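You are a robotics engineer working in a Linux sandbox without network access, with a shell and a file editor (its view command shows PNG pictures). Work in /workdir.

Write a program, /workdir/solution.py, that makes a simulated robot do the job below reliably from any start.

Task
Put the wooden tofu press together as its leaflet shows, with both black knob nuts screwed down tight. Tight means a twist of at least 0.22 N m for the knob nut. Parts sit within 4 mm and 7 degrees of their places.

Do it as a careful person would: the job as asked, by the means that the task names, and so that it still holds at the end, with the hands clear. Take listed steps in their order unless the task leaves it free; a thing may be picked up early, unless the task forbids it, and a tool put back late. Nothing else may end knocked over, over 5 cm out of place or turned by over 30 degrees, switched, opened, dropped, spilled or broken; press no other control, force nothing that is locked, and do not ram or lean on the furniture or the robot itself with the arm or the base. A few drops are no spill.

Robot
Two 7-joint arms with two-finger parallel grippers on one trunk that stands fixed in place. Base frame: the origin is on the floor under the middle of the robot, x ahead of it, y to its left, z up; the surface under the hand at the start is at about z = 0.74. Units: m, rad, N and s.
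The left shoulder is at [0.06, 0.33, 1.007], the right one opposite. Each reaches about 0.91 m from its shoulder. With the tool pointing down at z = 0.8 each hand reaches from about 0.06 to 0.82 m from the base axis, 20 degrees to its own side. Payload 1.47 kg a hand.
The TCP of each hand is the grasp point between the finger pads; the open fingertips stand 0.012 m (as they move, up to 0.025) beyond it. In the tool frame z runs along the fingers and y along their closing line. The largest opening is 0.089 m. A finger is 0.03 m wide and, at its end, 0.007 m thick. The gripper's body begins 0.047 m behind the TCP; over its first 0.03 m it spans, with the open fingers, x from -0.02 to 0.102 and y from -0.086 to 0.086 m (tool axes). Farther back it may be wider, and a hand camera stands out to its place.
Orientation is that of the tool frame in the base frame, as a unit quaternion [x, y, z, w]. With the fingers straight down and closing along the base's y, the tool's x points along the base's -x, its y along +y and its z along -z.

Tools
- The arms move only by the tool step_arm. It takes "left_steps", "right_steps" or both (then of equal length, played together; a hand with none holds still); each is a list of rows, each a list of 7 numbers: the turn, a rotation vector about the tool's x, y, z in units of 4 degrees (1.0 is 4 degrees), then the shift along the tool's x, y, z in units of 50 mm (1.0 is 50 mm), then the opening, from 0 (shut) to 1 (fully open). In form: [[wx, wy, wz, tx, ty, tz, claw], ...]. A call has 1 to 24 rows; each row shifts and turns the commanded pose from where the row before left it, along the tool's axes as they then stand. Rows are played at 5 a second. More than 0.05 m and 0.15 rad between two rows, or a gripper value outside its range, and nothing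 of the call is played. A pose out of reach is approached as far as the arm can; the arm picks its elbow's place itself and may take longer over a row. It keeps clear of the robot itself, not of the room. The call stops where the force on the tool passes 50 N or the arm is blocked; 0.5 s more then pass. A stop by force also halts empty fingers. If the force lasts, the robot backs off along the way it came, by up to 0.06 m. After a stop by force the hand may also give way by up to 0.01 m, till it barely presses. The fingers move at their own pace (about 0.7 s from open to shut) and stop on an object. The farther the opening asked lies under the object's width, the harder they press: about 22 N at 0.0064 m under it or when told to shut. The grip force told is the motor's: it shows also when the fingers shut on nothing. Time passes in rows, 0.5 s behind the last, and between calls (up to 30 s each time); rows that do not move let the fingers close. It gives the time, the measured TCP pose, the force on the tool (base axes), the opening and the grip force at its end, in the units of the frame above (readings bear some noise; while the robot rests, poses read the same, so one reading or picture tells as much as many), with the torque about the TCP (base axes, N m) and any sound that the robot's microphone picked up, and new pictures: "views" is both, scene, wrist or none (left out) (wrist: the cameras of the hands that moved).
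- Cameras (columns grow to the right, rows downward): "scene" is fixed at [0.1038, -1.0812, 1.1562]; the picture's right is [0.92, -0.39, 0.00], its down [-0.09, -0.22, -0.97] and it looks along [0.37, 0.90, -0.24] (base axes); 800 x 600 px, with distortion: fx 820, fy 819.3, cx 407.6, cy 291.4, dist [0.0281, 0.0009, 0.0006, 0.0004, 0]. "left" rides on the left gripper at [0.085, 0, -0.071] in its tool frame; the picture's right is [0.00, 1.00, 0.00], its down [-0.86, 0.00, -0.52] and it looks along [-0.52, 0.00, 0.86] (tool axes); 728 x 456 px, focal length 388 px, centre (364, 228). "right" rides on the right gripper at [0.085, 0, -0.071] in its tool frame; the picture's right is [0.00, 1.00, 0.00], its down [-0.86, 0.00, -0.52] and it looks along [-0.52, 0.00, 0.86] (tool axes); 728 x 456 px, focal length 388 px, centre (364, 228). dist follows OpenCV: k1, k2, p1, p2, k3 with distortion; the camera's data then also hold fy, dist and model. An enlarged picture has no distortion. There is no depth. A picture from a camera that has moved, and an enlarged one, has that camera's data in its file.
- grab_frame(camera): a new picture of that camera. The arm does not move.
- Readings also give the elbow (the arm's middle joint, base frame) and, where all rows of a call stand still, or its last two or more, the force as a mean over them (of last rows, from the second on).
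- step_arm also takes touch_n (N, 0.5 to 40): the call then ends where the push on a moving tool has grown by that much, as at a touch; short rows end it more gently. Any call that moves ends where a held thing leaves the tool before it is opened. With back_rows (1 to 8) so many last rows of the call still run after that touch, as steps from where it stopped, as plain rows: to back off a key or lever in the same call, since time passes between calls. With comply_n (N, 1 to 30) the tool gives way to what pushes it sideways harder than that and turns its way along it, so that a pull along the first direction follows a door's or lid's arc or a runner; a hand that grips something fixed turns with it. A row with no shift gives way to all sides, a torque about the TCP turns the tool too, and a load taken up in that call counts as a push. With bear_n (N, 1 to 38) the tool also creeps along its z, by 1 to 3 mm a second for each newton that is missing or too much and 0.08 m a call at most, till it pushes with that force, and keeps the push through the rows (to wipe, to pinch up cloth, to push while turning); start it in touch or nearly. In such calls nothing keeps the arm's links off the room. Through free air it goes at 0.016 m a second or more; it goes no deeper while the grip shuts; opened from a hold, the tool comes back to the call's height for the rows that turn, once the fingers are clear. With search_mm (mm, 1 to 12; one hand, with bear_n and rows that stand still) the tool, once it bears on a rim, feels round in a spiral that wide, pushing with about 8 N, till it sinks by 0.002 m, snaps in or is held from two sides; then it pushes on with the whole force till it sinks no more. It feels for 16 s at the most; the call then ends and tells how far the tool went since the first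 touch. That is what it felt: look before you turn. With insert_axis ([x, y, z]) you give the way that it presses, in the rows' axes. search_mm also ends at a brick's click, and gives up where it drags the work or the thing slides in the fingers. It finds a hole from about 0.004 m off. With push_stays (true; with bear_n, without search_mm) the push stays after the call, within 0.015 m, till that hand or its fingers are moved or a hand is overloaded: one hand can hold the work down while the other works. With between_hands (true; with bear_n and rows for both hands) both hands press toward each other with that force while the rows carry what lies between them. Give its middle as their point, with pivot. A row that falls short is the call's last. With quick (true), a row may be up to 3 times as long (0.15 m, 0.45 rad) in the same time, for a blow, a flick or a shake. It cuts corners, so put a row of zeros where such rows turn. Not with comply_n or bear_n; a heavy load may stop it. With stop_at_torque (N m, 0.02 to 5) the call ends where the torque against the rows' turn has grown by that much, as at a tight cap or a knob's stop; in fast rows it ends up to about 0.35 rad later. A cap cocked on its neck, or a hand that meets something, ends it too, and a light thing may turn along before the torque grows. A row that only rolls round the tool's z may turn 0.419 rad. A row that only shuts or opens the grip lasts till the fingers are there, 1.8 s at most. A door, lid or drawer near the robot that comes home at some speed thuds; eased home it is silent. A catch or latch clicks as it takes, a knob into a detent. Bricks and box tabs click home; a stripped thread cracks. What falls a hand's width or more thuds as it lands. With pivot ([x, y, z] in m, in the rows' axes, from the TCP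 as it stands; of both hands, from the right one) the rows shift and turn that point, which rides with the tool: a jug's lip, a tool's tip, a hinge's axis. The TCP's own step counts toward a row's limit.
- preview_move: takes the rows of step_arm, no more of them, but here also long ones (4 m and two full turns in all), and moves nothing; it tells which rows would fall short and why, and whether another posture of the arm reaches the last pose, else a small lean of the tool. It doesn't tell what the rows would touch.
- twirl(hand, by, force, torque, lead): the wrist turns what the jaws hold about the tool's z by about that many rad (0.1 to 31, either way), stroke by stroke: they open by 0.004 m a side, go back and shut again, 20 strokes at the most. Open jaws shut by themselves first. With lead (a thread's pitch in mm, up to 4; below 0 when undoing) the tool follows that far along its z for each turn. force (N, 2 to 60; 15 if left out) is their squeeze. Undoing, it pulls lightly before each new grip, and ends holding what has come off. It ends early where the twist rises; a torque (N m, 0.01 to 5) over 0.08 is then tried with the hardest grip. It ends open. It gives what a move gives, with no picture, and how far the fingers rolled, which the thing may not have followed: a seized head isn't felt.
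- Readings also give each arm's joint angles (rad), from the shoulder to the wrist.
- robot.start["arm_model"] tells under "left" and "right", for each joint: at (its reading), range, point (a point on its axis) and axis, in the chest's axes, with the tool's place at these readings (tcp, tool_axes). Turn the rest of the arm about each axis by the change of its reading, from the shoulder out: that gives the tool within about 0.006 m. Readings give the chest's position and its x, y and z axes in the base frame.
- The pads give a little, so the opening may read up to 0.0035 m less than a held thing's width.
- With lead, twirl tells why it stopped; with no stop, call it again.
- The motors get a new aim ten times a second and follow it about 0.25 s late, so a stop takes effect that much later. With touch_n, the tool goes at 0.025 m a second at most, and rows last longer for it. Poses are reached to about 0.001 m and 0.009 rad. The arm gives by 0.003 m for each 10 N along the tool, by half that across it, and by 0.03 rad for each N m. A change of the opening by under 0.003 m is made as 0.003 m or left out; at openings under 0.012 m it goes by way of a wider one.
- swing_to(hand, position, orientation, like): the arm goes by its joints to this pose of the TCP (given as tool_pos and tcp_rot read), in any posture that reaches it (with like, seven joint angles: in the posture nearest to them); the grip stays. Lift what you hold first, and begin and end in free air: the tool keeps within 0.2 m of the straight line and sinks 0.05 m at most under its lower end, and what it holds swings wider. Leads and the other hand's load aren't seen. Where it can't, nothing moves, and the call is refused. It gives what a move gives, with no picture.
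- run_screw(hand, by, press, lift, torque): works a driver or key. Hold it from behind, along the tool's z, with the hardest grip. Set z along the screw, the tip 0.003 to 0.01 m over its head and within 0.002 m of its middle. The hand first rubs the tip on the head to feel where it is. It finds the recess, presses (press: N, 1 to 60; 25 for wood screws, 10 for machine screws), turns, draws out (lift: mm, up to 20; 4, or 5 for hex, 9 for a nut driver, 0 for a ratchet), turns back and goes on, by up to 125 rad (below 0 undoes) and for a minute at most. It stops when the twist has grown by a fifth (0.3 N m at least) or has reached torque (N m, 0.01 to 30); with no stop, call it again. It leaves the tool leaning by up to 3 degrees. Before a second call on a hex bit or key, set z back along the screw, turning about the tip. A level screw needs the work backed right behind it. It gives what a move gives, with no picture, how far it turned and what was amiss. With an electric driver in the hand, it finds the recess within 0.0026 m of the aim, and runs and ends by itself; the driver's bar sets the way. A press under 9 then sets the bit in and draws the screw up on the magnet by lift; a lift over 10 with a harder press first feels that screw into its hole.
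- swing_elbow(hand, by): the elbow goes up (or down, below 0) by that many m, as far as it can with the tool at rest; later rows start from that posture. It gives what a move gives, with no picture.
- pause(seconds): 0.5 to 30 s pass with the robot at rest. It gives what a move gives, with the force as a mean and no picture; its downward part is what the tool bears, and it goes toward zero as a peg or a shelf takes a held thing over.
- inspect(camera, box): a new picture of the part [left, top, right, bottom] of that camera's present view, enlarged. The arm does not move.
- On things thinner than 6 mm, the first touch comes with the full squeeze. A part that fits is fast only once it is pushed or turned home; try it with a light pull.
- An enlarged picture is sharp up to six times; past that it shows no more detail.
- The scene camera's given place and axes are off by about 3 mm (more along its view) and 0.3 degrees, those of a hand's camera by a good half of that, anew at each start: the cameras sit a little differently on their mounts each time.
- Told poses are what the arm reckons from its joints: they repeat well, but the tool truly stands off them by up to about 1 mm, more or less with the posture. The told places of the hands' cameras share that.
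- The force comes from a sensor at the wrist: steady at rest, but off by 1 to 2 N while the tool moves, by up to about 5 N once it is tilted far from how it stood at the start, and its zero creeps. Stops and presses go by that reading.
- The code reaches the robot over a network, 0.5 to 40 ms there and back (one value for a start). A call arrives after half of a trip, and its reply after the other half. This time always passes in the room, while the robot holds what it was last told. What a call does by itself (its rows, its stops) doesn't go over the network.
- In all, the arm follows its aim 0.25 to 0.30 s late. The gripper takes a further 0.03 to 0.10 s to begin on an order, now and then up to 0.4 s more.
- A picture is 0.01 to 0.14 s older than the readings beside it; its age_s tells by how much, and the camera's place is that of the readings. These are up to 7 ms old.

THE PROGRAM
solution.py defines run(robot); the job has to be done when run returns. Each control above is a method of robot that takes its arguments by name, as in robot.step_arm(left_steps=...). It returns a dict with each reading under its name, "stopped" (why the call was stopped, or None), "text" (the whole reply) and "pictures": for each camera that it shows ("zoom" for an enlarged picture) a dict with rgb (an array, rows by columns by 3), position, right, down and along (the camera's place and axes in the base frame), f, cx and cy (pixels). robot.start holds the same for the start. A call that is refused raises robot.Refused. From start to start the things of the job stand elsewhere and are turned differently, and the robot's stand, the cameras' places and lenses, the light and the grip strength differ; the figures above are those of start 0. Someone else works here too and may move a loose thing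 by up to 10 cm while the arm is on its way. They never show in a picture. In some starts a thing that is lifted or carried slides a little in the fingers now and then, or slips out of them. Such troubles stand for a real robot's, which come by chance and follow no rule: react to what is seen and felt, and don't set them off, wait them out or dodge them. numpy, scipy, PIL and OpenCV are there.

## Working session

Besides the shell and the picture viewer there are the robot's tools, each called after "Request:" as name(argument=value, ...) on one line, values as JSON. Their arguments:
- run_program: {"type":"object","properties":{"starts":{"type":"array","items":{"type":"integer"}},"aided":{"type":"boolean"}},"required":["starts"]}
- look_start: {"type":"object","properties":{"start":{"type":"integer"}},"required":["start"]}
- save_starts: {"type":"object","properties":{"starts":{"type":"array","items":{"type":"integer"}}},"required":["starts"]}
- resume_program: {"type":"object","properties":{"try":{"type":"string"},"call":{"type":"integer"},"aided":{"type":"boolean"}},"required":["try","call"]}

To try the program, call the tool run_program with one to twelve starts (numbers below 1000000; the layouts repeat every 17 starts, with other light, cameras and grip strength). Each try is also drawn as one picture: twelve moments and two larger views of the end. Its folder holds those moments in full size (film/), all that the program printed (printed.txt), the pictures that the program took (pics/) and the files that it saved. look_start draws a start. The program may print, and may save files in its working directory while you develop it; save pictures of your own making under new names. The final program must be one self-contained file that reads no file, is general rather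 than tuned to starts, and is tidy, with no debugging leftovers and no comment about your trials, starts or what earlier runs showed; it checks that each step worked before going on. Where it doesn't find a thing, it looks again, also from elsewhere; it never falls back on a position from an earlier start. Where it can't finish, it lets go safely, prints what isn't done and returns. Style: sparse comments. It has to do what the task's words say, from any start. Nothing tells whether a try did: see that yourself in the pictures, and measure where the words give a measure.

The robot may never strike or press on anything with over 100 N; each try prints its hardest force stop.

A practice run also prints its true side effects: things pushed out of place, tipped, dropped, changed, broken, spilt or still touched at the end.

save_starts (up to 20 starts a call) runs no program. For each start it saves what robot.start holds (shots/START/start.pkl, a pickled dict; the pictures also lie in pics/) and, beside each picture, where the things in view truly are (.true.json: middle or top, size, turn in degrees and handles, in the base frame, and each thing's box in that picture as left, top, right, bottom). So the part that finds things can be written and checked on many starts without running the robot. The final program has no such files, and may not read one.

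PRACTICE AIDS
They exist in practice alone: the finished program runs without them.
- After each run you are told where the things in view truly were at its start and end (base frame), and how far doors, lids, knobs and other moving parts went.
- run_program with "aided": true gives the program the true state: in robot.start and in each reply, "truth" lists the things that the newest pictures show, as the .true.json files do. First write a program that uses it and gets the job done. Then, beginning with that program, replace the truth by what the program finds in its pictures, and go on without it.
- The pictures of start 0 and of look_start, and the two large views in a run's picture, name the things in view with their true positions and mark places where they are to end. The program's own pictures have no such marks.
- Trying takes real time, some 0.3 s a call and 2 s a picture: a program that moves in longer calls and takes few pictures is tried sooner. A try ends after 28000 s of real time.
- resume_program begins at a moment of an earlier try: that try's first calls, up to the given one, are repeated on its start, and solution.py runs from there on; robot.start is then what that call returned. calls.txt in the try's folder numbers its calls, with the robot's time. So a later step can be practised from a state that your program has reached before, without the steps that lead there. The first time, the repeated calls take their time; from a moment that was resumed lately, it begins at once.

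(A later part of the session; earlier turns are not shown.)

```bash
cd /workdir && cat src/c_fit.py src/d_find.py
```

```text
# ---------------------------------------------------------------- fitting shapes to pictures

MOUNT = pose((0.085, 0, -0.071), np.array([(0, 1, 0), (-0.85617, 0, -0.51669), (-0.51669, 0, 0.85617)]).T)
WIDTH, HEIGHT = 728, 456
Fit = namedtuple('Fit', 'T score seen weight')


class View:
    """A picture from a hand's camera."""

    def __init__(self, picture, hand):
        self.hand, self.rgb = hand, picture['rgb']
        self.f, self.centre = picture['f'], np.array([picture['cx'] - 0.5, picture['cy'] - 0.5])
        U, _, Vt = np.linalg.svd(np.stack([picture['right'], picture['down'], picture['along']], 1))
        self.tool = pose(picture['position'], U @ Vt) @ inv(MOUNT)
        self.fingers = fingers_shape(round(hand.gap, 3))
        self.blurs = {}

    @property
    def camera(self):
        return self.tool @ self.hand.camera_fix @ MOUNT

    def project(self, points):
        local = apply(inv(self.camera), points)
        depth = np.maximum(local[..., 2], 0.01)
        return self.centre + self.f * local[..., :2] / depth[..., None], depth

    def blurred(self, sigma):
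        sigma = 2 ** (round(2 * np.log2(max(sigma, 1))) / 2)
        if sigma not in self.blurs:
            self.blurs[sigma] = cv2.GaussianBlur(np.log(self.rgb.astype(np.float32) + 25), (0, 0), sigma)
        return self.blurs[sigma], sigma

    def shows(self, points, others=()):
        pixels, _ = self.project(points)
        shown = np.all((pixels > 3) & (pixels < np.array(self.rgb.shape[1::-1]) - 4), 1)
        for shape, T, grown in [(self.fingers, self.tool, 1.5 * MM)] + [(s, T, -0.3 * MM) for s, T in others]:
            local = inv(T)
            shown[shown] = ~shape.hides(apply(local, self.camera[:3, 3]), apply(local, points[shown]), grown)
        return shown


def sample(image, pixels):
    pixels = np.asarray(pixels, np.float32)
    return cv2.remap(image, pixels[..., 0], pixels[..., 1], cv2.INTER_LINEAR, borderMode=cv2.BORDER_REPLICATE)


def visible_edges(view, shape, T, others):
    points, tangents = shape.edges(apply(inv(T), view.camera[:3, 3]))
    shown = view.shows(apply(T, points), [(shape, T), *others])
    return points[shown], tangents[shown]


def edge_matches(view, T, points, tangents, reach):
    """Colour steps within reach of each edge point: offsets, strengths and how a nudge of T changes them."""
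    pixels, depth = view.project(apply(T, points))
    along = (view.project(apply(T, points + 1e-4 * tangents))[0] - pixels) / 1e-4
    scale = view.f / depth
    keep = norm(along, axis=1) > 0.25 * scale
    if not keep.any():
        return None
    points, pixels, along, scale = points[keep], pixels[keep], unit(along[keep]), scale[keep]
    normal = along[:, ::-1] * (1, -1)
    span = np.maximum(reach * scale, 3)
    image, sigma = view.blurred(np.median(span) / 7)
    steps = np.linspace(-1, 1, 33)
    line = pixels[:, None] + normal[:, None] * (span[:, None] * steps)[..., None]
    colour = sum(sample(image, line + (along * k * 0.5 * MM * scale[:, None])[:, None]) for k in (-1, 0, 1)) / 3
    slope = norm(colour[:, 2:] - colour[:, :-2], axis=2) * (8 * max(sigma, 1.3) / span)[:, None]
    before, here, after = slope[:, :-2], slope[:, 1:-1], slope[:, 2:]
    peak = (here > before) & (here >= after)
    between = np.where(peak, 0.5 * (before - after) / np.minimum(before - 2 * here + after, -1e-9), 0)
    offsets = (steps[2:-2] + between / 16) * (span / scale)[:, None]
    strengths = peak * here ** 2 / (here ** 2 + 0.04 ** 2)
    moves = [view.project(apply(T @ nudge(1e-5 * e), points))[0] - pixels for e in np.eye(6)]
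    rates = np.stack([(move * normal).sum(1) / scale for move in moves], 1) / 1e-5
    return offsets, strengths, rates, 1 / scale, points


def fit(shape, T, views, others=(), loose=(0.02, 0.02, 0.002, 0.01, 0.01, 0.5), reaches=(5, 2.5, 1.2, 0.7)):
    """The pose near T that lays the shape's edges on those in the pictures. loose: spread of T in its own axes."""
    start, prior = T, np.diag(1 / np.square(loose))
    for reach in np.array(reaches) * MM:
        found = [edge_matches(v, T, *visible_edges(v, shape, T, others), reach) for v in views]
        found = [f for f in found if f is not None]
        if not found:
            return Fit(start, 0.0, 0, np.zeros((6, 6)))
        offsets, strengths, rates, pixel, _ = map(np.concatenate, zip(*found))
        so_far = np.r_[(inv(start) @ T)[:3, 3], turn_vector(start[:3, :3].T @ T[:3, :3])]
        six = np.zeros(6)
        for share in (0.6, 0.5, 0.4, 0.3, 0.25, 0.2, 0.2):
            sigma = np.maximum(share * reach, 0.6 * pixel)
            w = strengths * np.exp(-0.5 * ((offsets - (rates @ six)[:, None]) / sigma[:, None]) ** 2)
            total = w.sum(1)
            target = (w * offsets).sum(1) / (total + 1e-9)
            trust = total / (total + 0.3) / (2 * sigma) ** 2
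            weight = rates.T @ (rates * trust[:, None])
            six = np.linalg.solve(weight + prior, rates.T @ (trust * target) - prior @ so_far)
        T = T @ nudge(six)
    near = np.abs(offsets - (rates @ six)[:, None]) < np.maximum(0.35 * MM, 0.8 * pixel)[:, None]
    return Fit(T, float((strengths * near).max(1).mean()), len(offsets), weight)

# ---------------------------------------------------------------- searching the table

class Grid:
    """A patch of the table, seen from straight above: rows along x, columns along y."""

    def __init__(self, x0, x1, y0, y1, step=2 * MM):
        self.corner, self.step = np.array([x0, y0]), step
        self.size = (int((x1 - x0) / step), int((y1 - y0) / step))

    def points(self, z):
        xy = np.moveaxis(np.indices(self.size), 0, -1) * self.step + self.corner
        return np.dstack([xy, np.full(self.size, z)])

    def cells(self, points):
        cells = np.rint((points[..., :2] - self.corner) / self.step).astype(int)
        return np.clip(cells[..., 0], 0, self.size[0] - 1), np.clip(cells[..., 1], 0, self.size[1] - 1)

    def warp(self, view, z, others=(), grown=0):
        """The picture laid on the level z, and where it holds."""
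        pixels, depth = view.project(self.points(z))
        image = view.blurred(0.5 * self.step * view.f / np.median(depth))[0]
        covered = cover(view, [(view.fingers, view.tool)], 14 * view.f / 388) | cover(view, others, grown)
        covered[:2], covered[-2:], covered[:, :2], covered[:, -2:] = 1, 1, 1, 1
        return sample(image, pixels), (sample(covered, pixels) == 0) & (depth > 0.02)


def cover(view, shapes, grown):
    mask = np.zeros(view.rgb.shape[:2], np.uint8)
    for shape, T in shapes:
        for corners in shape.corners:
            outline = cv2.convexHull(view.project(apply(T, corners))[0].clip(-9999, 9999).astype(np.int32))
            cv2.fillConvexPoly(mask, outline, 1)
            cv2.polylines(mask, [outline], True, 1, int(2 * grown) + 1)
    return mask


WORK = Grid(0.24, 1.0, -0.54, 0.62)


def tints(colours):
    r, g, b = np.moveaxis(colours, -1, 0)
    return np.stack([r - b, g - (r + b) / 2, (r + g + b) / 3], -1)


def table_tint(views):
    """The table's colour in one camera: the commonest near-grey on its top."""
    patch = Grid(0.38, 0.76, -0.33, 0.42, 0.01)
    seen = np.vstack([tints(image[valid]) for image, valid in (patch.warp(v, TABLE) for v in views)])
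    seen = seen[np.abs(seen[:, 0]) < 0.2]
    return np.median(seen[norm(seen[:, :2] - np.median(seen[:, :2], 0), axis=1) < 0.05], 0)


def likeness(tint, colour):
    spread = (0.17, 0.05, 0.45) if colour[0] > 0.1 else (0.09, 0.05, 0.4)
    return np.exp(-0.5 * np.square((tint - colour) / spread).sum(-1)).astype(np.float32)


def top_points(shape, T):
    """Points on the shape's upper skin that lie clear of its edges."""
    eye = apply(inv(T), T[:3, 3] + 2 * Z)
    points = shape.skin[~shape.hides(eye, shape.skin + 0.5 * MM * unit(eye), 0.2 * MM)]
    clear = norm(points[:, None] - shape.edges(eye)[0][None], axis=2).min(1) > 1.2 * MM
    return apply(T, points[clear])


def colour_match(kind, T, views, others):
    found, top = [0.0], top_points(kind.shape, T)
    for view in views:
        points = top[view.shows(top, [(kind.shape, T), *others])]
        if len(points) > 0.3 * len(top):
            tint = tints(sample(view.blurred(1)[0], view.project(points)[0][None])[0]) - view.hand.table_tint
            found.append(likeness(tint, kind.colour).mean())
    return float(np.mean(sorted(found)[len(found) // 2:]))


def bare_round(shape, T, views, others):
    """The share of the shape's surroundings that is bare table or a green holder."""
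    found = [0.0]
    for view in views:
        scale = view.f / view.project(T[:3, 3])[1]
        ring = cover(view, [(shape, T)], 8 * MM * scale) > cover(view, [(shape, T)], 3 * MM * scale)
        if ring.sum() > 200:
            ring &= cover(view, [(view.fingers, view.tool), *others], 3) == 0
            red, green, _ = (tints(view.blurred(1)[0][ring]) - view.hand.table_tint).T
            found += list((np.abs(red) < 0.16) & (np.abs(green) < 0.05) | (red < 0.05) & (green > 0.05))
    return float(np.mean(found))


class Search:
    """Slides a shape's level edges over the pictures, laid on the heights of those edges."""

    def __init__(self, views, grid, others=()):
        self.views, self.grid, self.others, self.levels = views, grid, others, {}
        self.padded = [fft.next_fast_len(n + 70) for n in grid.size]

    def level(self, z):
        key = round(z / (2 * MM))
        if key not in self.levels:
            edges, count, seen = 0, 0, []
            for view in self.views:
                image, valid = self.grid.warp(view, key * 2 * MM, self.others, 1)
                valid = ndimage.binary_erosion(valid)
                slope = np.gradient(image, axis=0) + 1j * np.gradient(image, axis=1)
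                edges = edges + valid * np.square(slope).sum(2) / (np.square(np.abs(slope)).sum(2) + 0.06 ** 2)
                count = count + valid
                seen.append((tints(image) - view.hand.table_tint, valid))
            count = count + 0.3
            self.levels[key] = fft.fft2((edges / count).astype(np.complex64), self.padded), seen, count
        return self.levels[key]

    def spectrum(self, points, values):
        plane = np.zeros(self.padded, np.complex64)
        at = points[:, :2] / self.grid.step
        low = np.floor(at).astype(int)
        for corner in itertools.product((0, 1), repeat=2):
            share = np.prod(1 - np.abs(at - low - corner), 1)
            np.add.at(plane, tuple(((low + corner) % self.padded).T), values * share)
        return np.conj(fft.fft2(plane))

    def best(self, kind, rest, yaws, count):
        """The likeliest poses among rest, turned by one of the yaws and slid along the table."""
        eye = apply(inv(rest), rest[:3, 3] + 2 * Z)
        points, tangents = kind.shape.edges(eye)
        shown = ~kind.shape.hides(eye, points, -0.05 * MM)
        points, tangents = apply(rest, points[shown]), tangents[shown] @ rest[:3, :3].T
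        left = np.abs(tangents[:, 2]) < 0.3
        layers = []
        while left.any() and len(layers) < (1 if kind.colour else 3):
            near = (np.abs(points[:, 2, None] - points[:, 2]) < 2 * MM) & left
            layers.append(near[np.argmax(left * near.sum(1) * (1 + 20 * (points[:, 2] - rest[2, 3])))])
            left &= ~layers[-1]
        levels = [self.level(points[layer, 2].mean()) for layer in layers]
        if kind.colour:
            face = top_points(kind.shape, rest)
            face = face[face[:, 2] > points[layers[0], 2].mean() - 3 * MM]
            _, seen, number = levels[0]
            colour = fft.fft2(sum(likeness(tint, kind.colour) * valid for tint, valid in seen) / number, self.padded)
        top, top_yaw = np.full(self.grid.size, -1.0), np.zeros(self.grid.size)
        for yaw in yaws:
            R = turn(Z * yaw)
            along = tangents @ R.T
            across = -np.square(along[:, 0] + 1j * along[:, 1]) / np.sum(layers)
            total = sum(level[0] * self.spectrum(points[k] @ R.T, across[k]) for level, k in zip(levels, layers))
            if kind.colour and len(face):
                total = total + 0.5 * colour * self.spectrum(face @ R.T, 1 / len(face))
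            score = fft.ifft2(total).real[:self.grid.size[0], :self.grid.size[1]]
            top_yaw[score > top] = yaw
            top = np.maximum(top, score)
        peaks = np.argwhere(top == ndimage.maximum_filter(top, 9))
        peaks = peaks[np.argsort(-top[tuple(peaks.T)])[:count]]
        return [(top[i, j], flat_pose(*(self.grid.corner + self.grid.step * np.array([i, j])), top_yaw[i, j], 0) @ rest)
                for i, j in peaks]


def yaw_range(kind, upright=True):
    size = np.abs(kind.shape.points[:, :2] if upright else kind.shape.points).max()
    whole = 2 * np.pi / (kind.folds if upright else 1)
    return np.linspace(0, whole, 1 if kind.round and upright else int(whole * size / (4 * MM)) + 2, endpoint=False)


def resting(T, sway=1.5 * MM, tilt=0.002):
    """Spread of a pose that is free to slide and turn on the table, in its own axes."""
    up = np.abs(T[2, :3])
    return np.r_[np.where(up > 0.7, sway, 0.02), np.where(up > 0.7, 0.5, tilt)]
```

```bash
cd /workdir && cat src/e_hand.py src/f_plan.py
```

```text
# ---------------------------------------------------------------- the arms

WIDEST = 0.0887
WRIST_BACK, WRIST_OFFSET, REACH, ROLL, STEEPEST = 0.2468, 0.076, 0.642, 2.7, 56 * DEG


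class Hand:
    def __init__(self, robot, side):
        self.robot, self.side, start = robot, side, robot.start
        model = start['arm_model'][side]
        self.shoulder = np.array(start['chest position']) + np.array(model['point'][0]) @ np.array(start['chest axes'])
        self.outward = np.sign(model['point'][0][1])
        self.spin = np.sign(np.dot(model['axis'][6], model['tool_axes'][2]))
        self.camera_fix, self.bias, self.table_tint = np.eye(4), np.zeros(3), np.zeros(3)
        self.opening, self.load, self.grip, self.parked = WIDEST, None, None, True
        self.read(start)

    def read(self, reply):
        told = {key[len(self.side) + 1:]: value for key, value in reply.items() if key.startswith(self.side)}
        self.T = pose(told['tool_pos'] + self.bias, Rotation.from_quat(told['tcp_rot']).as_matrix())
        self.gap, self.joints = told['finger_gap'], told['joint angles']
        self.force, self.torque = np.array(told.get('mean force', told['force'])), np.array(told['ft_torque'])

    def wrist(self, T):
        """For tool poses: the wrist as seen from the shoulder, the way that it offsets the tool, and the roll."""
        ahead, camera = T[..., :3, 2], T[..., :3, 0]
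        back = T[..., :3, 3] - WRIST_BACK * ahead - self.shoulder
        out = unit(back * (1, 1, 0))
        out = unit(out - dot(out, ahead)[..., None] * ahead)
        return back - WRIST_OFFSET * out, out, np.arctan2(dot(np.cross(out, camera), ahead), dot(out, camera))

    def strain(self, T):
        """How awkward tool poses are for this arm; infinite where it can't take them."""
        wrist, _, roll = self.wrist(T)
        reach, tilt = norm(wrist, axis=-1), np.arccos(np.clip(-T[..., 2, 2], -1, 1))
        cost = (np.square(tilt / (30 * DEG)) + np.square(np.maximum(reach - 0.6, 0) / 0.028)
                + np.square(np.maximum(np.abs(roll) - 2, 0) / 0.5) + np.square(np.maximum(0.3 - reach, 0) / 0.05))
        across = np.maximum(-self.outward * T[..., 1, 3] - 0.1, 0)
        able = (reach < REACH) & (np.abs(roll) < ROLL) & (tilt < STEEPEST)
        return np.where(able, cost + np.square(across / 0.15), np.inf)

    def within_reach(self, T):
        wrist = self.wrist(T)[0]
        over = norm(wrist[:2]) - np.sqrt(max(REACH ** 2 - wrist[2] ** 2, 0.01))
        return shifted(T, -max(over, 0) * unit(wrist * (1, 1, 0)))

    def crossing(self, goal, height, inward):
        """Level way from above the tool to above goal; the last joint never turns past its end."""
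        joint = self.spin * self.joints[6]
        first, last = joint + wrap(self.wrist(self.T)[2] - joint), self.wrist(goal)[2]
        shift, tip = goal[:3, 3] - self.T[:3, 3], goal[:3, 2] - self.T[:3, 2]
        n = int(max((norm(shift[:2]) + 2 * inward) / 0.015, (abs(last - first) + norm(tip)) / 0.08)) + 2
        way = []
        for s in np.linspace(0, 1, n):
            T = np.eye(4)
            T[:3, 3] = (self.T[:3, 3] + s * shift) * (1, 1, 0) + height * Z - inward * min(1, 4 * s, 4 - 4 * s) * X
            T[:3, 2] = unit(self.T[:3, 2] + s * tip)
            T[:3, 0] = turn(T[:3, 2] * (first + s * (last - first))) @ self.wrist(T)[1]
            T[:3, 1] = np.cross(T[:3, 2], T[:3, 0])
            way.append(self.within_reach(T))
        return way

    def play(self, poses, **options):
        """Leads the tool through the poses. Gives why it stopped, or None."""
        steps = [inv(A) @ B for A, B in zip([self.T, *poses], poses)]
        rows = [[*map(float, np.r_[turn_vector(S[:3, :3]) / (4 * DEG), S[:3, 3] / 0.05, self.opening / WIDEST])]
                for S in steps]
        for first in range(0, len(rows), 24):
            reply = self.robot.step_arm(**{self.side + '_steps': rows[first:first + 24]}, **options)
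            self.read(reply)
            if self.load and self.gap < self.grip.width - 5 * MM:
                raise Dropped(f'the {self.load.kind.name} slipped out of the fingers')
            if reply['stopped']:
                return reply['stopped']
        return None

    def follow(self, way):
        poses = [self.T]
        for T, after in zip(way, way[1:] + [None]):
            if after is None or np.greater(apart(poses[-1], after), (0.032, 0.11)).any():
                poses += between(poses[-1], T, 0.04, 0.13)
        stopped = self.play(poses[1:])
        if np.greater(apart(self.T, way[-1]), (5 * MM, 2 * DEG)).any():
            raise Trouble(f'the {self.side} arm did not get through ({stopped})')

    def go(self, T):
        self.follow([T])

    def feel(self, by, force=5, step=2 * MM):
        """Shifts the tool slowly until it touches something. Gives whether it did."""
        return self.play(between(self.T, shifted(self.T, by), step), touch_n=force) is not None

    def open(self, opening):
        self.opening = float(np.clip(opening, 0, WIDEST))
        self.play([self.T])

    def rest(self, seconds=0.5):
        self.read(self.robot.pause(seconds=seconds))

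    def look(self):
        self.rest()
        view = View(self.robot.grab_frame(camera=self.side)['pictures'][self.side], self)
        self.bias = self.bias + view.tool[:3, 3] - self.T[:3, 3]
        self.T = view.tool
        return view

    def facing(self, point, distance, tilt=0.0, roll=0.0):
        """The tool's pose that has the point a little above the middle of the picture, clear of the fingers."""
        out = point - self.shoulder
        R = turn(Z * np.arctan2(out[1], out[0])) @ turn(-Y * tilt) @ np.diag([1.0, -1, -1]) @ turn(Z * roll)
        return pose(point - R @ apply(MOUNT, distance * unit(np.array([0, -0.15, 1]))), R)


# ---------------------------------------------------------------- planning grips and ways

MAP = Grid(0.1, 1.1, -0.75, 0.8)
MARGINS = ((2, 2, 5.0), (4, 3, 1.6), (8, 4, 0.5), (14, 5, 0.0))  # mm sideways, mm downward, cost
CLUTTER_HEIGHT, LIFT, HOVER, PLAY = 34 * MM, 32 * MM, 10 * MM, 6 * MM
Grip = namedtuple('Grip', 'T width gap cost')
Plan = namedtuple('Plan', 'cost hand grip start lean goal')


class Heights:
    """How high things stand on each place of the table, grown by each of the margins."""

    def __init__(self, shapes, clutter):
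        top = np.full(MAP.size, TABLE, np.float32)
        for corners in sorted((apply(T, c) for shape, T in shapes for c in shape.corners), key=lambda c: c[:, 2].max()):
            outline = np.rint((corners[:, 1::-1] - MAP.corner[::-1]) / MAP.step * 8).astype(np.int32)
            cv2.fillConvexPoly(top, cv2.convexHull(outline), corners[:, 2].max(), shift=3)
        self.grown = np.stack([cv2.dilate(top, cv2.getStructuringElement(cv2.MORPH_ELLIPSE, (wide + 1,) * 2))
                               + high * MM for wide, high, _ in MARGINS], -1)
        self.clutter = TABLE + CLUTTER_HEIGHT * clutter

    def cost(self, points):
        """How tight the room is round the points; infinite where they would hit something."""
        cells = MAP.cells(points)
        clear = (points[:, 2, None] > self.grown[cells]).all(0).sum()
        return MARGINS[clear - 1][2] + 4 * (points[:, 2] < self.clutter[cells]).any() if clear else np.inf

    def lack(self, points, margin):
        """How far the points would have to rise to be clear."""
        cells = MAP.cells(points)
        return (np.maximum(self.grown[(*cells, margin)], self.clutter[cells] * (margin == -1)) - points[:, 2]).max()


@lru_cache(None)
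def grips(kind):
    """Ways to take a part: the tool's pose in the part's axes, and how poor a hold that is."""
    pad = np.array(list(itertools.product(np.arange(-14, 15, 2), [0], np.arange(-33, 0, 2)))) * MM
    ends = kind.middle + kind.half * np.array(list(itertools.product((-1, 1), repeat=3)))
    found = []
    for pinch, sign, entry, way in itertools.product(kind.pinches, (-1, 1), (X, Y, Z), (-1, 1)):
        if entry @ pinch or (sign < 0 and kind.folds > 1 and not pinch[2]):
            continue
        width, side = round(2 * kind.half @ pinch, 4), np.abs(np.cross(pinch, entry))
        face = kind.half * (1 - pinch) + pinch
        if kind.folds > 2:
            face[:2] = np.where(pinch[:2], 1, 7.5 * MM if kind is NUT and pinch[1] else 2.5 * MM)
        deepest, room = 2 * kind.half @ entry, face @ side
        depths = [d * MM for d in (7, 10, 13, 18, 24, 32) if d * MM < deepest + 2 * MM]
        shifts = [s * MM for s in (0, 6, -6, 14, -14, 22, -22, 32, -32, 46, -46, 60, -60) if abs(s) * MM < room + 4 * MM]
        for tilt, depth, shift in itertools.product(np.arange(-55, 56, 5) * DEG, depths, shifts):
            ahead = way * entry * np.cos(tilt) + side * np.sin(tilt)
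            R = np.stack([np.cross(sign * pinch, ahead), sign * pinch, ahead], 1)
            tip = way * entry * (depth - deepest / 2) + side * shift
            touched = (np.abs(tip + pad @ R.T) <= face).all(1)
            if touched.sum() < 8:
                continue
            patch = pad[touched]
            centre = patch.mean(0)
            T = pose(kind.middle + tip - finger_tip(width) * ahead, R)
            unseen = max(((ends - T[:3, 3]) @ R[:, 0]).max() - 0.078, 0)
            cost = (np.square(6 * MM / norm(patch - centre, axis=1).mean()) + np.square(centre[0] / (7 * MM))
                    + np.square((tip + R @ centre) @ side / (55 * MM)) + np.square(9 * MM / depth)
                    + min(unseen / (3 * MM), 6) + 2 * (kind is NUT and pinch[0]))
            found.append(Grip(T, width, min(width + 2 * PLAY, WIDEST), cost))
    return found


def leaned(T, lean):
    """The tool's pose leaned sideways about its fingertips, and the way up from there."""
    level = unit(np.cross(T[:3, 1], Z))
    return swung(T, apply(T, 0.02 * Z), level * lean), turn(level * lean) @ Z


def best_plan(kind, T, goals, rise, heights, hands, avoided, bound=np.inf):
    """The best grip that takes a part from pose T to one of the goals, coming down on that from so high."""
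    choices = grips(kind)
    G, own = np.array([g.T for g in choices]), np.array([g.cost for g in choices])
    starts = np.array([T @ twin for twin in kind.twins])
    goals, best = np.array(goals), Plan(bound, *[None] * 5)

    def strains(hand, poses, up):
        high = poses.copy()
        high[..., :3, 3] += up
        cost = np.maximum(hand.strain(poses), hand.strain(high)) + np.where(np.abs(poses[..., 2, 1]) > 0.3, np.inf, 0)
        for other, failed in avoided:
            near = norm(poses[..., :3, 3] - failed[:3, 3], axis=-1) < 0.04
            cost += 3 * ((other is hand) & near & ((poses[..., :3, :3] * failed[:3, :3]).sum((-1, -2)) > 2.85))
        return cost

    def cheapest(costs, poses, skin, most):
        found = (most, None)
        for k in np.argsort(costs):
            if costs[k] >= found[0]:
                break
            found = min(found, (costs[k] + heights.cost(apply(poses[k], skin)), k), key=lambda f: f[0])
        return found

    usable = np.flatnonzero(((starts[:, 2, :3] @ G[:, :3, 2].T).min(0) < -np.cos(STEEPEST))
                            & ((goals[:, 2, :3] @ G[:, :3, 2].T).min(0) < -np.cos(STEEPEST)))
    taking, leaving = starts @ G[usable, None], goals @ G[usable, None]
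    for hand in hands:
        leave = strains(hand, leaving, rise * Z)
        for lean, extra in ((0, 0), (4, 3), (-4, 3), (7, 5), (-7, 5)):
            tilt = Rotation.from_rotvec(unit(np.cross(taking[..., :3, 1], Z)).reshape(-1, 3) * lean * DEG)
            tilt = tilt.as_matrix().reshape(taking.shape[:2] + (3, 3))
            poses = taking.copy()
            poses[..., :3, :3] = tilt @ taking[..., :3, :3]
            poses[..., :3, 3] += 0.02 * (taking[..., :3, 2] - poses[..., :3, 2])
            take = strains(hand, poses, LIFT * tilt[..., 2]) + extra
            least = own[usable] + take.min(1, initial=np.inf) + leave.min(1, initial=np.inf)
            for i in np.argsort(least):
                if least[i] >= best.cost:
                    break
                grip = choices[usable[i]]
                shape = hand_shape(grip.width, grip.gap)
                last, b = cheapest(leave[i], leaving[i], shape.skin, best.cost - grip.cost - take[i].min())
                if b is None:
                    continue
                first, a = cheapest(take[i], poses[i], shape.skin, best.cost - grip.cost - last)
                if a is not None and not shape.holds(apply(inv(grip.T), kind.shape.skin), 1.5 * MM):
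                    best = Plan(grip.cost + first + last, hand, grip, starts[a], lean * DEG, goals[b])
    return best if best.hand else None


def best_way(hand, goal, heights):
    """Up, across and down to goal, as low as leaves room for the hand and its load."""
    gaps = [round(gap, 2) for gap in (hand.gap, hand.gap if hand.load else hand.opening)]
    skin = hand_shape(min(gaps), max(gaps)).skin[::2]
    if hand.load:
        skin = np.vstack([skin, apply(inv(hand.grip.T), hand.load.kind.shape.skin[::2])])
    low, best = max(hand.T[2, 3], goal[2, 3]), (np.inf, None)
    for inward in (0, 0.07, 0.15):
        height = low
        while height + inward / 2 < min(best[0], 1.2):
            across = hand.crossing(goal, height, inward)
            lack = max(heights.lack(apply(T, skin), -1) for T in across) + 12 * MM
            if lack > MM:
                height += max(min(lack, 0.04), 5 * MM)
                continue
            up, down = ([hand.within_reach(shifted(T, z * Z)) for z in np.arange(0.01, height - T[2, 3], 0.01)]
                        for T in (hand.T, goal))
            if all(heights.lack(apply(T, skin), 0) < 0 for T in up[2:] + down[2:]):
                best = (height + inward / 2, [up + across[:1], across[1:], down[::-1] + [goal]])
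            break
    if best[1] is None:
        raise Trouble(f'no free way for the {hand.side} hand')
    return best[1]
```

```bash
cd /workdir && cat src/g_scene.py src/h_job.py dev/hooks.py dev/build.sh dev/common.py dev/show.py
```

```text
# ---------------------------------------------------------------- what stands where

FREE = (0.02, 0.02, 0.01, 0.03, 0.03, 0.3)


class Thing:
    def __init__(self, kind, T):
        self.kind, self.T, self.seat = kind, T, None

    @property
    def middle(self):
        return apply(self.T, self.kind.middle)


def calibrate(hand, views, base):
    """Finds how the camera sits on the hand from pictures of the base taken all round."""
    for _ in range(2):
        fits = [(view, fit(BASE.shape, base, [view], loose=FREE)) for view in views]
        seen = [(view.tool, inv(view.tool @ hand.camera_fix) @ f.T) for view, f in fits if f.score > 0.6]
        if len(seen) < 3:
            raise Trouble('the base is not clear in the pictures')

        def misfit(x):
            errors = [inv(base @ flat_pose(*x[6:], 0)) @ tool @ nudge(x[:6]) @ T for tool, T in seen]
            errors = [np.r_[E[:3, 3] / (0.35 * MM), turn_vector(E[:3, :3]) / (0.08 * DEG)] for E in errors]
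            return np.concatenate([*errors, x[:3] / (2 * MM), x[3:6] / 0.003])

        x = least_squares(misfit, np.zeros(9), x_scale=MM).x
        hand.camera_fix, base = nudge(x[:6]), base @ flat_pose(*x[6:], 0)
    return base


def spin_of(R):
    """The turn about z that comes nearest to R."""
    return np.arctan2(R[1, 0] - R[0, 1], R[0, 0] + R[1, 1])


def settled(kind, T, rest):
    """The pose rest, slid and turned along the table to where T is."""
    spin = 0 if kind.round and abs(rest[2, 2]) > 0.9 else spin_of(T[:3, :3] @ rest[:3, :3].T)
    middle = apply(rest, kind.middle)
    return shifted(swung(rest, middle, Z * spin), (apply(T, kind.middle) - middle) * (1, 1, 0))


class Scene:
    def __init__(self):
        self.things, self.base, self.leaflet = [], None, None
        self.clutter = np.zeros(MAP.size, np.uint8)

    def of(self, kind):
        return [thing for thing in self.things if thing.kind is kind]

    def shapes(self, *without):
        return [(thing.kind.shape, thing.T) for thing in self.things if thing not in without]

    def bulk(self, *without):
        return self.shapes(*without) + ([] if self.leaflet is None else [(LEAFLET_BULK, self.leaflet)])

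    def heights(self, *without):
        return Heights(self.bulk(*without), self.clutter)

    def occluders(self, kind, T, *without):
        near = [(shape, S) for shape, S in self.shapes(*without) if norm(S[:2, 3] - T[:2, 3]) < 0.3]
        racked = kind in (SIDE, END) and abs(T[2, 3] - TABLE - kind.floor) < 3 * MM
        return near + [(RACK, T)] * int(racked)

    def fit(self, thing, views, T=None, **options):
        T = thing.T if T is None else T
        options.setdefault('loose', resting(T))
        return fit(thing.kind.shape, T, views, self.occluders(thing.kind, T, thing), **options)

    def move_base(self, T):
        T = flat_pose(*T[:2, 3], yaw_of(T))
        change = T @ inv(self.base.T)
        for thing in self.things:
            if thing is self.base or thing.seat is not None:
                thing.T = change @ thing.T

    def merit(self, thing, views, T):
        """How surely the pictures show the thing at T; None if they don't show that place."""
        kind, others, rated = thing.kind, self.occluders(thing.kind, T, thing), []
        for view in views:
            way = view.camera[:3, 3] - apply(T, kind.middle)
            seen = len(visible_edges(view, kind.shape, T, others)[0])
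            rated.append((seen * (seen > 30) * unit(way)[2] ** 4 / norm(way) ** 3, view))
        rated = [pair for pair in sorted(rated, key=lambda pair: -pair[0])[:3] if pair[0] > 0]
        if not rated:
            return None
        weights, views = zip(*rated)
        fits = [self.fit(thing, [view], T, loose=[1.5 * MM] * 3 + [0.006] * 3, reaches=(3, 1.5, 0.7)) for view in views]
        merit = np.average([f.score for f in fits], weights=weights)
        merit -= 0.5 * max(0.5 - colour_match(kind, T, views, others), 0)
        return merit - 0.5 * max(0.8 - bare_round(kind.shape, T, views, self.bulk(thing)), 0)

    def collides(self, thing, T):
        skin = thing.kind.shape.skin
        return any(shape.holds(apply(inv(S) @ T, skin), -3 * MM) for shape, S in self.shapes(thing))

    def refined(self, thing, views, T):
        """Merit and pose of the thing near T."""
        kind, found = thing.kind, []
        for guess in (T, swung(T, apply(T, kind.middle), Z * np.pi))[:1 + (kind is SIDE)]:
            fitted = self.fit(thing, views, guess, reaches=(5, 2.5, 1.2)).T
            found.append((self.merit(thing, views, fitted) or 0.0, settled(kind, fitted, guess)))
        return max(found, key=lambda pair: pair[0])

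    def candidates(self, kind, views, rests):
        """Merits and poses of the places where the pictures may show such a part, the best first."""
        search, thing = Search(views, WORK, self.bulk()), Thing(kind, None)
        found = [self.refined(thing, views, T) for rest in rests
                 for _, T in search.best(kind, rest, yaw_range(kind, rest[2, 2] > 0.99), kind.count + 3)]
        return sorted((pair for pair in found if not self.collides(thing, pair[1])), key=lambda pair: -pair[0])

    def find_leaflet(self, views):
        behind = apply(self.base.T, BASE.shape.skin)[:, 0].max()
        search = Search(views, Grid(behind - 0.04, behind + 0.2, -0.35, 0.45), self.shapes())
        guesses = search.best(LEAFLET, pose(TABLE * Z), np.arange(-110, -69) * DEG, 5)
        fits = [fit(LEAFLET.shape, T, views, self.shapes(), resting(T, tilt=0.02), (8, 4, 2)) for _, T in guesses]
        T = max(fits, key=lambda f: f.score).T
        self.leaflet = flat_pose(*T[:2, 3], yaw_of(T))

    def find_clutter(self, views):
        """Marks where the table bears coloured things that are not parts of the press."""
        odd, seen = 0, 0
        for view in views:
            image, valid = MAP.warp(view, TABLE + 0.012, self.bulk(), 5)
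            tint = tints(image) - view.hand.table_tint
            odd, seen = odd + (valid & ((np.abs(tint[..., 0]) > 0.2) | (np.abs(tint[..., 1]) > 0.09))), seen + valid
        clutter = cv2.morphologyEx((odd > 0.6 * seen).astype(np.uint8), cv2.MORPH_OPEN, np.ones((3, 3)))
        self.clutter = cv2.dilate(cv2.morphologyEx(clutter, cv2.MORPH_CLOSE, np.ones((13, 13))), np.ones((5, 5)))


# ---------------------------------------------------------------- the job

SURE, LIKELY = 0.74, 0.58
FINDING_ORDER = (BAR, DRAIN, SIDE, END, LID, SLEEVE, BLOCK, NUT)


class Job:
    def __init__(self, robot):
        self.hands = [Hand(robot, side) for side in ('left', 'right')]
        self.scene, self.avoided = Scene(), []

    # moving about and looking

    def travel(self, hand, goal):
        for other in self.hands:
            if other is not hand and not other.parked:
                self.park(other)
        hand.parked = False
        for leg in best_way(hand, goal, self.scene.heights(hand.load)):
            hand.follow(leg)

    def park(self, hand):
        hand.parked = True
        self.travel(hand, hand.facing(np.array([0.34, 0.54 * hand.outward, TABLE]), 0.46))
        hand.parked = True

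    def look_at(self, point, earlier=()):
        """A close picture of the point, from another side than the earlier pictures."""
        heights, options = self.scene.heights(), []
        for hand, distance, tilt, roll in itertools.product(self.hands, (0.24, 0.3), (0, 15, 30, 45), (0, -1, 1, -2, 2)):
            T = hand.facing(point, distance, tilt * DEG, roll)
            eye = apply(T, MOUNT[:3, 3])
            hidden = any(shape.hides(apply(inv(S), eye), apply(inv(S), [point + 0.03 * unit(eye - point)]), 0)[0]
                         for shape, S in self.scene.shapes())
            cost = (0.3 * hand.strain(T) + 3 * heights.cost(apply(T, hand_shape(WIDEST, WIDEST).skin)) + 10 * distance
                    + 8 * (1 - unit(eye - point)[2]) + 0.5 * hand.parked + 3 * hidden
                    + sum(3 * np.exp(-np.square(norm(eye - view.camera[:3, 3]) / 0.08)) for view in earlier))
            options.append((cost, hand, T))
        cost, hand, T = min(options, key=lambda option: option[0])
        if cost == np.inf:
            raise Trouble('no place to look from')
        hand.opening = WIDEST
        self.travel(hand, T)
        return hand.look()

    def overview(self, places=((0.52, 0.24), (0.78, 0.24))):
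        views = []
        for hand in self.hands:
            hand.opening = WIDEST
            for x, y in places:
                self.travel(hand, hand.facing(np.array([x, 0.03 + y * hand.outward, TABLE]), 0.42, 31 * DEG))
                views.append(hand.look())
        return views

    def survey(self):
        scene = self.scene
        for hand in self.hands:
            hand.go(shifted(hand.T, max(1.06 - hand.T[2, 3], 0) * Z))
        views = self.overview()
        for hand in self.hands:
            hand.table_tint = table_tint([view for view in views if view.hand is hand])
        scene.things = []
        scene.base = Thing(BASE, scene.candidates(BASE, views, [pose(TABLE * Z)])[0][1])
        scene.things.append(scene.base)
        for hand in self.hands[::-1]:
            for roll in (-135, -45, 45, 135):
                poses = [hand.facing(apply(scene.base.T, 0.02 * Z), 0.31, tilt * DEG, roll * DEG)
                         for tilt in range(0, 45, 5)]
                self.travel(hand, min(poses, key=hand.strain))
                views.append(hand.look())
            scene.base.T = calibrate(hand, views[-4:], scene.base.T)
        scene.find_leaflet(views)
        self.find_missing(views)
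        scene.find_clutter(views)

    def find_missing(self, views):
        scene = self.scene
        for kind in FINDING_ORDER:
            if len(scene.of(kind)) == kind.count:
                continue
            for merit, T in scene.candidates(kind, views, [pose((TABLE + kind.floor) * Z)])[:kind.count + 3]:
                thing = Thing(kind, T)
                if len(scene.of(kind)) == kind.count or scene.collides(thing, T):
                    continue
                if 0.35 < merit < SURE:
                    views.append(self.look_at(thing.middle))
                    merit, thing.T = scene.refined(thing, views[-1:], T)
                if merit > LIKELY:
                    scene.things.append(thing)

    # taking and placing

    def take(self, thing, plan):
        scene, hand, grip = self.scene, plan.hand, plan.grip
        grasp, up = leaned(plan.start @ grip.T, plan.lean)
        hand.opening = grip.gap
        self.travel(hand, hand.within_reach(shifted(grasp, 2 * LIFT * up)))
        merit, thing.T = scene.refined(thing, [hand.look()], plan.start)
        if merit < LIKELY or np.greater(apart(thing.T, plan.start), (8 * MM, 8 * DEG)).any():
            raise Trouble(f'the {thing.kind.name} is not where it was seen')
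        grasp, up = leaned(thing.T @ grip.T, plan.lean)
        hand.go(shifted(grasp, LIFT * up))
        if hand.feel(grasp[:3, 3] - hand.T[:3, 3], step=3 * MM) and apart(hand.T, grasp)[0] > 3 * MM:
            raise Trouble(f'the fingers met something above the {thing.kind.name}')
        hand.open(grip.width - 14 * MM)
        if not -4 * MM < hand.gap - grip.width < 2.5 * MM:
            hand.open(grip.gap)
            raise Trouble(f'the fingers did not close on the {thing.kind.name}')
        hand.load, hand.grip, thing.seat = thing, grip, None
        hand.play(between(hand.T, shifted(hand.T, LIFT * up), 8 * MM))

    def held_pose(self, hand, view):
        """Where the load is in the picture. It can only have slid and turned between the pads."""
        shape, expected = hand.load.kind.shape, view.tool @ inv(hand.grip.T)
        across = np.abs(hand.grip.T[:3, 1]) > 0.7
        found = fit(shape, expected, [view], loose=np.r_[np.where(across, MM, 2 * MM), np.where(across, 0.01, 0.004)],
                    reaches=(3, 1.5, 0.7, 0.4))
        hand.grip = hand.grip._replace(T=inv(found.T) @ view.tool)
        return found

    def aim(self, hand, place):
        """Brings the load just over its place on the base. Gives how far down it has to go from there."""
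        scene, thing = self.scene, hand.load
        kind = thing.kind
        for _ in range(4):
            view = hand.look()
            held = self.held_pose(hand, view)
            thing.T = held.T
            base = scene.fit(scene.base, [view], loose=(0.01, 0.01, 0.003, 0.004, 0.004, 0.1), reaches=(5, 2.5, 1.2, 0.6))
            if base.score < LIKELY:
                raise Trouble('the base is not where it was seen')
            scene.move_base(base.T)
            goal = base.T @ place
            if kind is BLOCK:
                lid = scene.of(LID)[0]
                T = base.T @ inv(scene.base.T) @ lid.T
                peg = scene.fit(lid, [view], T, loose=(2 * MM, 2 * MM, MM, 0.005, 0.005, 0.02), reaches=(2.5, 1.2, 0.6))
                goal = shifted(goal, apply(peg.T, 0.05 * Z) - apply(T, 0.05 * Z))
            if kind.folds > 2:
                goal = swung(goal, goal[:3, 3], Z * spin_of(held.T[:3, :3] @ goal[:3, :3].T))
            goal = shifted(goal, (kind.mouth + HOVER) * base.T[:3, 2])
            miss = apply(goal, kind.shape.skin) - apply(held.T, kind.shape.skin)
            self.note('aim', hand, view, held, base, goal)
            hand.go(goal @ inv(held.T) @ hand.T)
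            if norm(miss[:, :2], axis=1).max() < 0.6 * MM:
                break
        return kind.mouth + HOVER

    def release(self, hand):
        thing, hand.load = hand.load, None
        thing.T = hand.T @ inv(hand.grip.T)
        hand.open(hand.grip.gap)
        hand.play(between(hand.T, hand.within_reach(shifted(hand.T, LIFT * Z)), 8 * MM))

    def insert(self, hand, place):
        """Lowers the load into its place on the base and lets go."""
        scene, thing = self.scene, hand.load
        self.travel(hand, shifted(scene.base.T @ place @ hand.grip.T, (thing.kind.mouth + HOVER) * Z))
        for attempt in range(6):
            depth = self.aim(hand, place)
            start = hand.T
            hand.feel(-(depth + 4 * MM) * Z, force=6)
            left = depth - (start[2, 3] - hand.T[2, 3])
            self.note('down', left, hand.force)
            if left < 2.5 * MM:
                self.release(hand)
                thing.T = scene.base.T @ place
                return
            hand.go(shifted(hand.T, (start[2, 3] - hand.T[2, 3]) * Z))
        raise Trouble(f'the {thing.kind.name} does not go in')

    def install(self, kind):
        scene = self.scene
        free = [k for k in range(kind.count) if k not in [thing.seat for thing in scene.of(kind)]]
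        loose = [thing for thing in scene.of(kind) if thing.seat is None]
        twins = [about(Z, angle) for angle in range(0, 360, 15)] if kind is NUT else kind.twins
        plans = {(thing, k): best_plan(kind, thing.T, [scene.base.T @ kind.seats[k] @ twin for twin in twins],
                                       kind.mouth + HOVER, scene.heights(thing), self.hands, self.avoided)
                 for thing in loose for k in free}
        costs = {pair: plan.cost if plan else 30 for pair, plan in plans.items()}
        thing, k = min(costs, key=lambda pair: (sum(cost for (t, k), cost in costs.items()
                                                    if (t is pair[0]) == (k == pair[1])), costs[pair]))
        plan = plans[thing, k]
        self.note('plan', thing, k, plan)
        place = inv(scene.base.T) @ plan.goal
        self.take(thing, plan)
        self.insert(plan.hand, place)
        thing.seat = k
        self.note('seated', thing, plan.hand)

    def note(self, *args):
        pass


def run(robot):
    job = Job(robot)
    job.survey()
    for kind in STEPS:
        for _ in range(kind.count):
            job.install(kind)
    for hand in job.hands:
        job.park(hand)


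# dev hooks
import pickle, traceback
np.set_printoptions(precision=2,suppress=True,linewidth=200)
LOG=[]; VIEWS=[]; NOW=[0]
def six_of(T): return np.r_[T[:3,3]*1e3,turn_vector(T[:3,:3])/DEG]
_look=Hand.look
def look(self):
    v=_look(self); v.n=len(VIEWS); VIEWS.append(dict(side=self.side,rgb=v.rgb,f=v.f,centre=v.centre,tool=v.tool,gap=self.gap,fix=self.camera_fix,tint=self.table_tint,things=[(t.kind.name,t.T,t.seat) for t in JOB.scene.things],load=self.load and (self.load.kind.name,self.grip.T))); return v
Hand.look=look
_play=Hand.play
def play(self,poses,**o):
    r=_play(self,poses,**o)
    if r and 'as much as was asked' not in r: print('   STOP',self.side,r[:200],self.joints)
    return r
Hand.play=play
_ref=Scene.refined
def refined(self,thing,views,T):
    r=_ref(self,thing,views,T)
    if len(views)==1: print(f'   refined v{views[0].n}',thing.kind.name,round(r[0],2),six_of(inv(T)@r[1])[[0,1,5]])
    return r
Scene.refined=refined
def note(self,what,*a):
    if what=='aim':
        hand,view,held,base,goal=a; print(f'   aim v{view.n} held {held.score:.2f}/{held.seen} base {base.score:.2f}/{base.seen} inhand',six_of(inv(view.tool)@held.T@self.nominal),'move',six_of(inv(view.tool)@goal@inv(held.T)@view.tool))
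    elif what=='plan':
        thing,k,p=a
        if p: self.nominal=p.grip.T
        print('PLAN',thing.kind.name,thing.middle*1e3,k,p and (p.hand.side,round(p.cost,1),'tilt',round(np.arccos(-(p.start@p.grip.T)[2,2])/DEG),'lean',round(p.lean/DEG),'tip',apply(p.grip.T,finger_tip(p.grip.width)*Z)*1e3))
    elif what=='seated': a[1].look()
    else: print('  ',what,*[np.round(x,4).tolist() if isinstance(x,(float,np.ndarray)) else x for x in a])
Job.note=note
_init=Job.__init__
def init(self,robot):
    global JOB
    JOB=self; _init(self,robot)
Job.__init__=init
_run=run
def run(robot):
    try: _run(robot)
    except Exception: print(traceback.format_exc()[-900:])
    for v in VIEWS: v['rgb']=cv2.imencode('.png',v['rgb'])[1]
    pickle.dump(VIEWS,open('views.pkl','wb'))
#!/bin/bash
cd /workdir; if [ "$1" = final ]; then cat src/*.py | grep -v 'self.note(' > solution.py; else cat src/*.py dev/hooks.py "$@" > solution.py; fi; python3 -m py_compile solution.py && wc -l solution.py
import glob, pickle, json, sys, time
exec(''.join(open(f).read() for f in sorted(glob.glob('/workdir/src/*.py'))))
np.set_printoptions(precision=2,suppress=True,linewidth=220)
class FakeHand:
    def __init__(s): s.gap=0.0887; s.camera_fix=np.eye(4)
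def draw(view,shape,T,others=(),im=None,col=(255,0,0)):
    im=view.rgb.copy() if im is None else im
    p,_=visible_edges(view,shape,T,others)
    for u in view.project(apply(T,p))[0]: cv2.circle(im,(int(u[0]*16),int(u[1]*16)),16,col,-1,cv2.LINE_AA,4)
    return im
def montage(ims,cols,f,w=728):
    ims=[cv2.resize(i,(w,int(w*456/728)),interpolation=cv2.INTER_AREA) for i in ims]
    while len(ims)%cols: ims.append(np.zeros_like(ims[0]))
    cv2.imwrite(f,np.vstack([np.hstack(ims[i:i+cols]) for i in range(0,len(ims),cols)])[:,:,::-1])
def six_of(T): return np.r_[T[:3,3]*1e3,turn_vector(T[:3,:3])/DEG]
def load_views(f):
    H={'left':FakeHand(),'right':FakeHand()}; V=[]
    for name,side,d,gap,q in pickle.load(open(f,'rb')):
        v=View.__new__(View); v.hand=H[side]; v.hand.side=side; v.__dict__.update(d); v.fingers=fingers_shape(round(gap,3)); v.blurs={}; v.name=name; V.append(v)
    return H,V
KINDS={k.name:k for k in (BASE,)+STEPS}
def load_run(d):
    V=[]
    for n,e in enumerate(pickle.load(open(f'/workdir/runs/{d}/views.pkl','rb'))):
        v=View.__new__(View); v.hand=FakeHand(); v.hand.side=e['side']; v.hand.camera_fix=e['fix']; v.hand.table_tint=e['tint']; v.__dict__.update(e); v.rgb=cv2.imdecode(e['rgb'],1); v.fingers=fingers_shape(round(e['gap'],3)); v.blurs={}; v.n=n; V.append(v)
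    return V
def scene_of(v):
    sc=Scene()
    for name,T,seat in v.things:
        t=Thing(KINDS[name],T); t.seat=seat; sc.things.append(t)
    if sc.things: sc.base=sc.of(BASE)[0]
    return sc
def overlay(v,scale=1,items=None):
    im=cv2.resize(v.rgb,None,fx=scale,fy=scale,interpolation=cv2.INTER_CUBIC)
    items=items if items is not None else [(KINDS[n].shape,T) for n,T,_ in v.things]
    for i,(sh,T) in enumerate(items):
        p,_=visible_edges(v,sh,T,[o for j,o in enumerate(items) if j!=i])
        for u in (v.project(apply(T,p))[0]+.5)*scale-.5: cv2.circle(im,(int(u[0]*16),int(u[1]*16)),16,[(255,0,0),(0,255,0),(0,128,255),(255,0,255)][i%4],-1,cv2.LINE_AA,4)
    cv2.putText(im,f'v{v.n} {v.hand.side}',(5,20),0,.7,(255,255,0),2)
    return im
exec(open('/workdir/dev/common.py').read())
V=load_run(sys.argv[1]); ims=[overlay(V[int(n.rstrip('r'))],items=[] if n.endswith('r') else None) for n in sys.argv[2:]]
montage(ims,2 if len(ims)<=4 else 3,'/workdir/dev/m.png',728 if len(ims)<=4 else 600)
```

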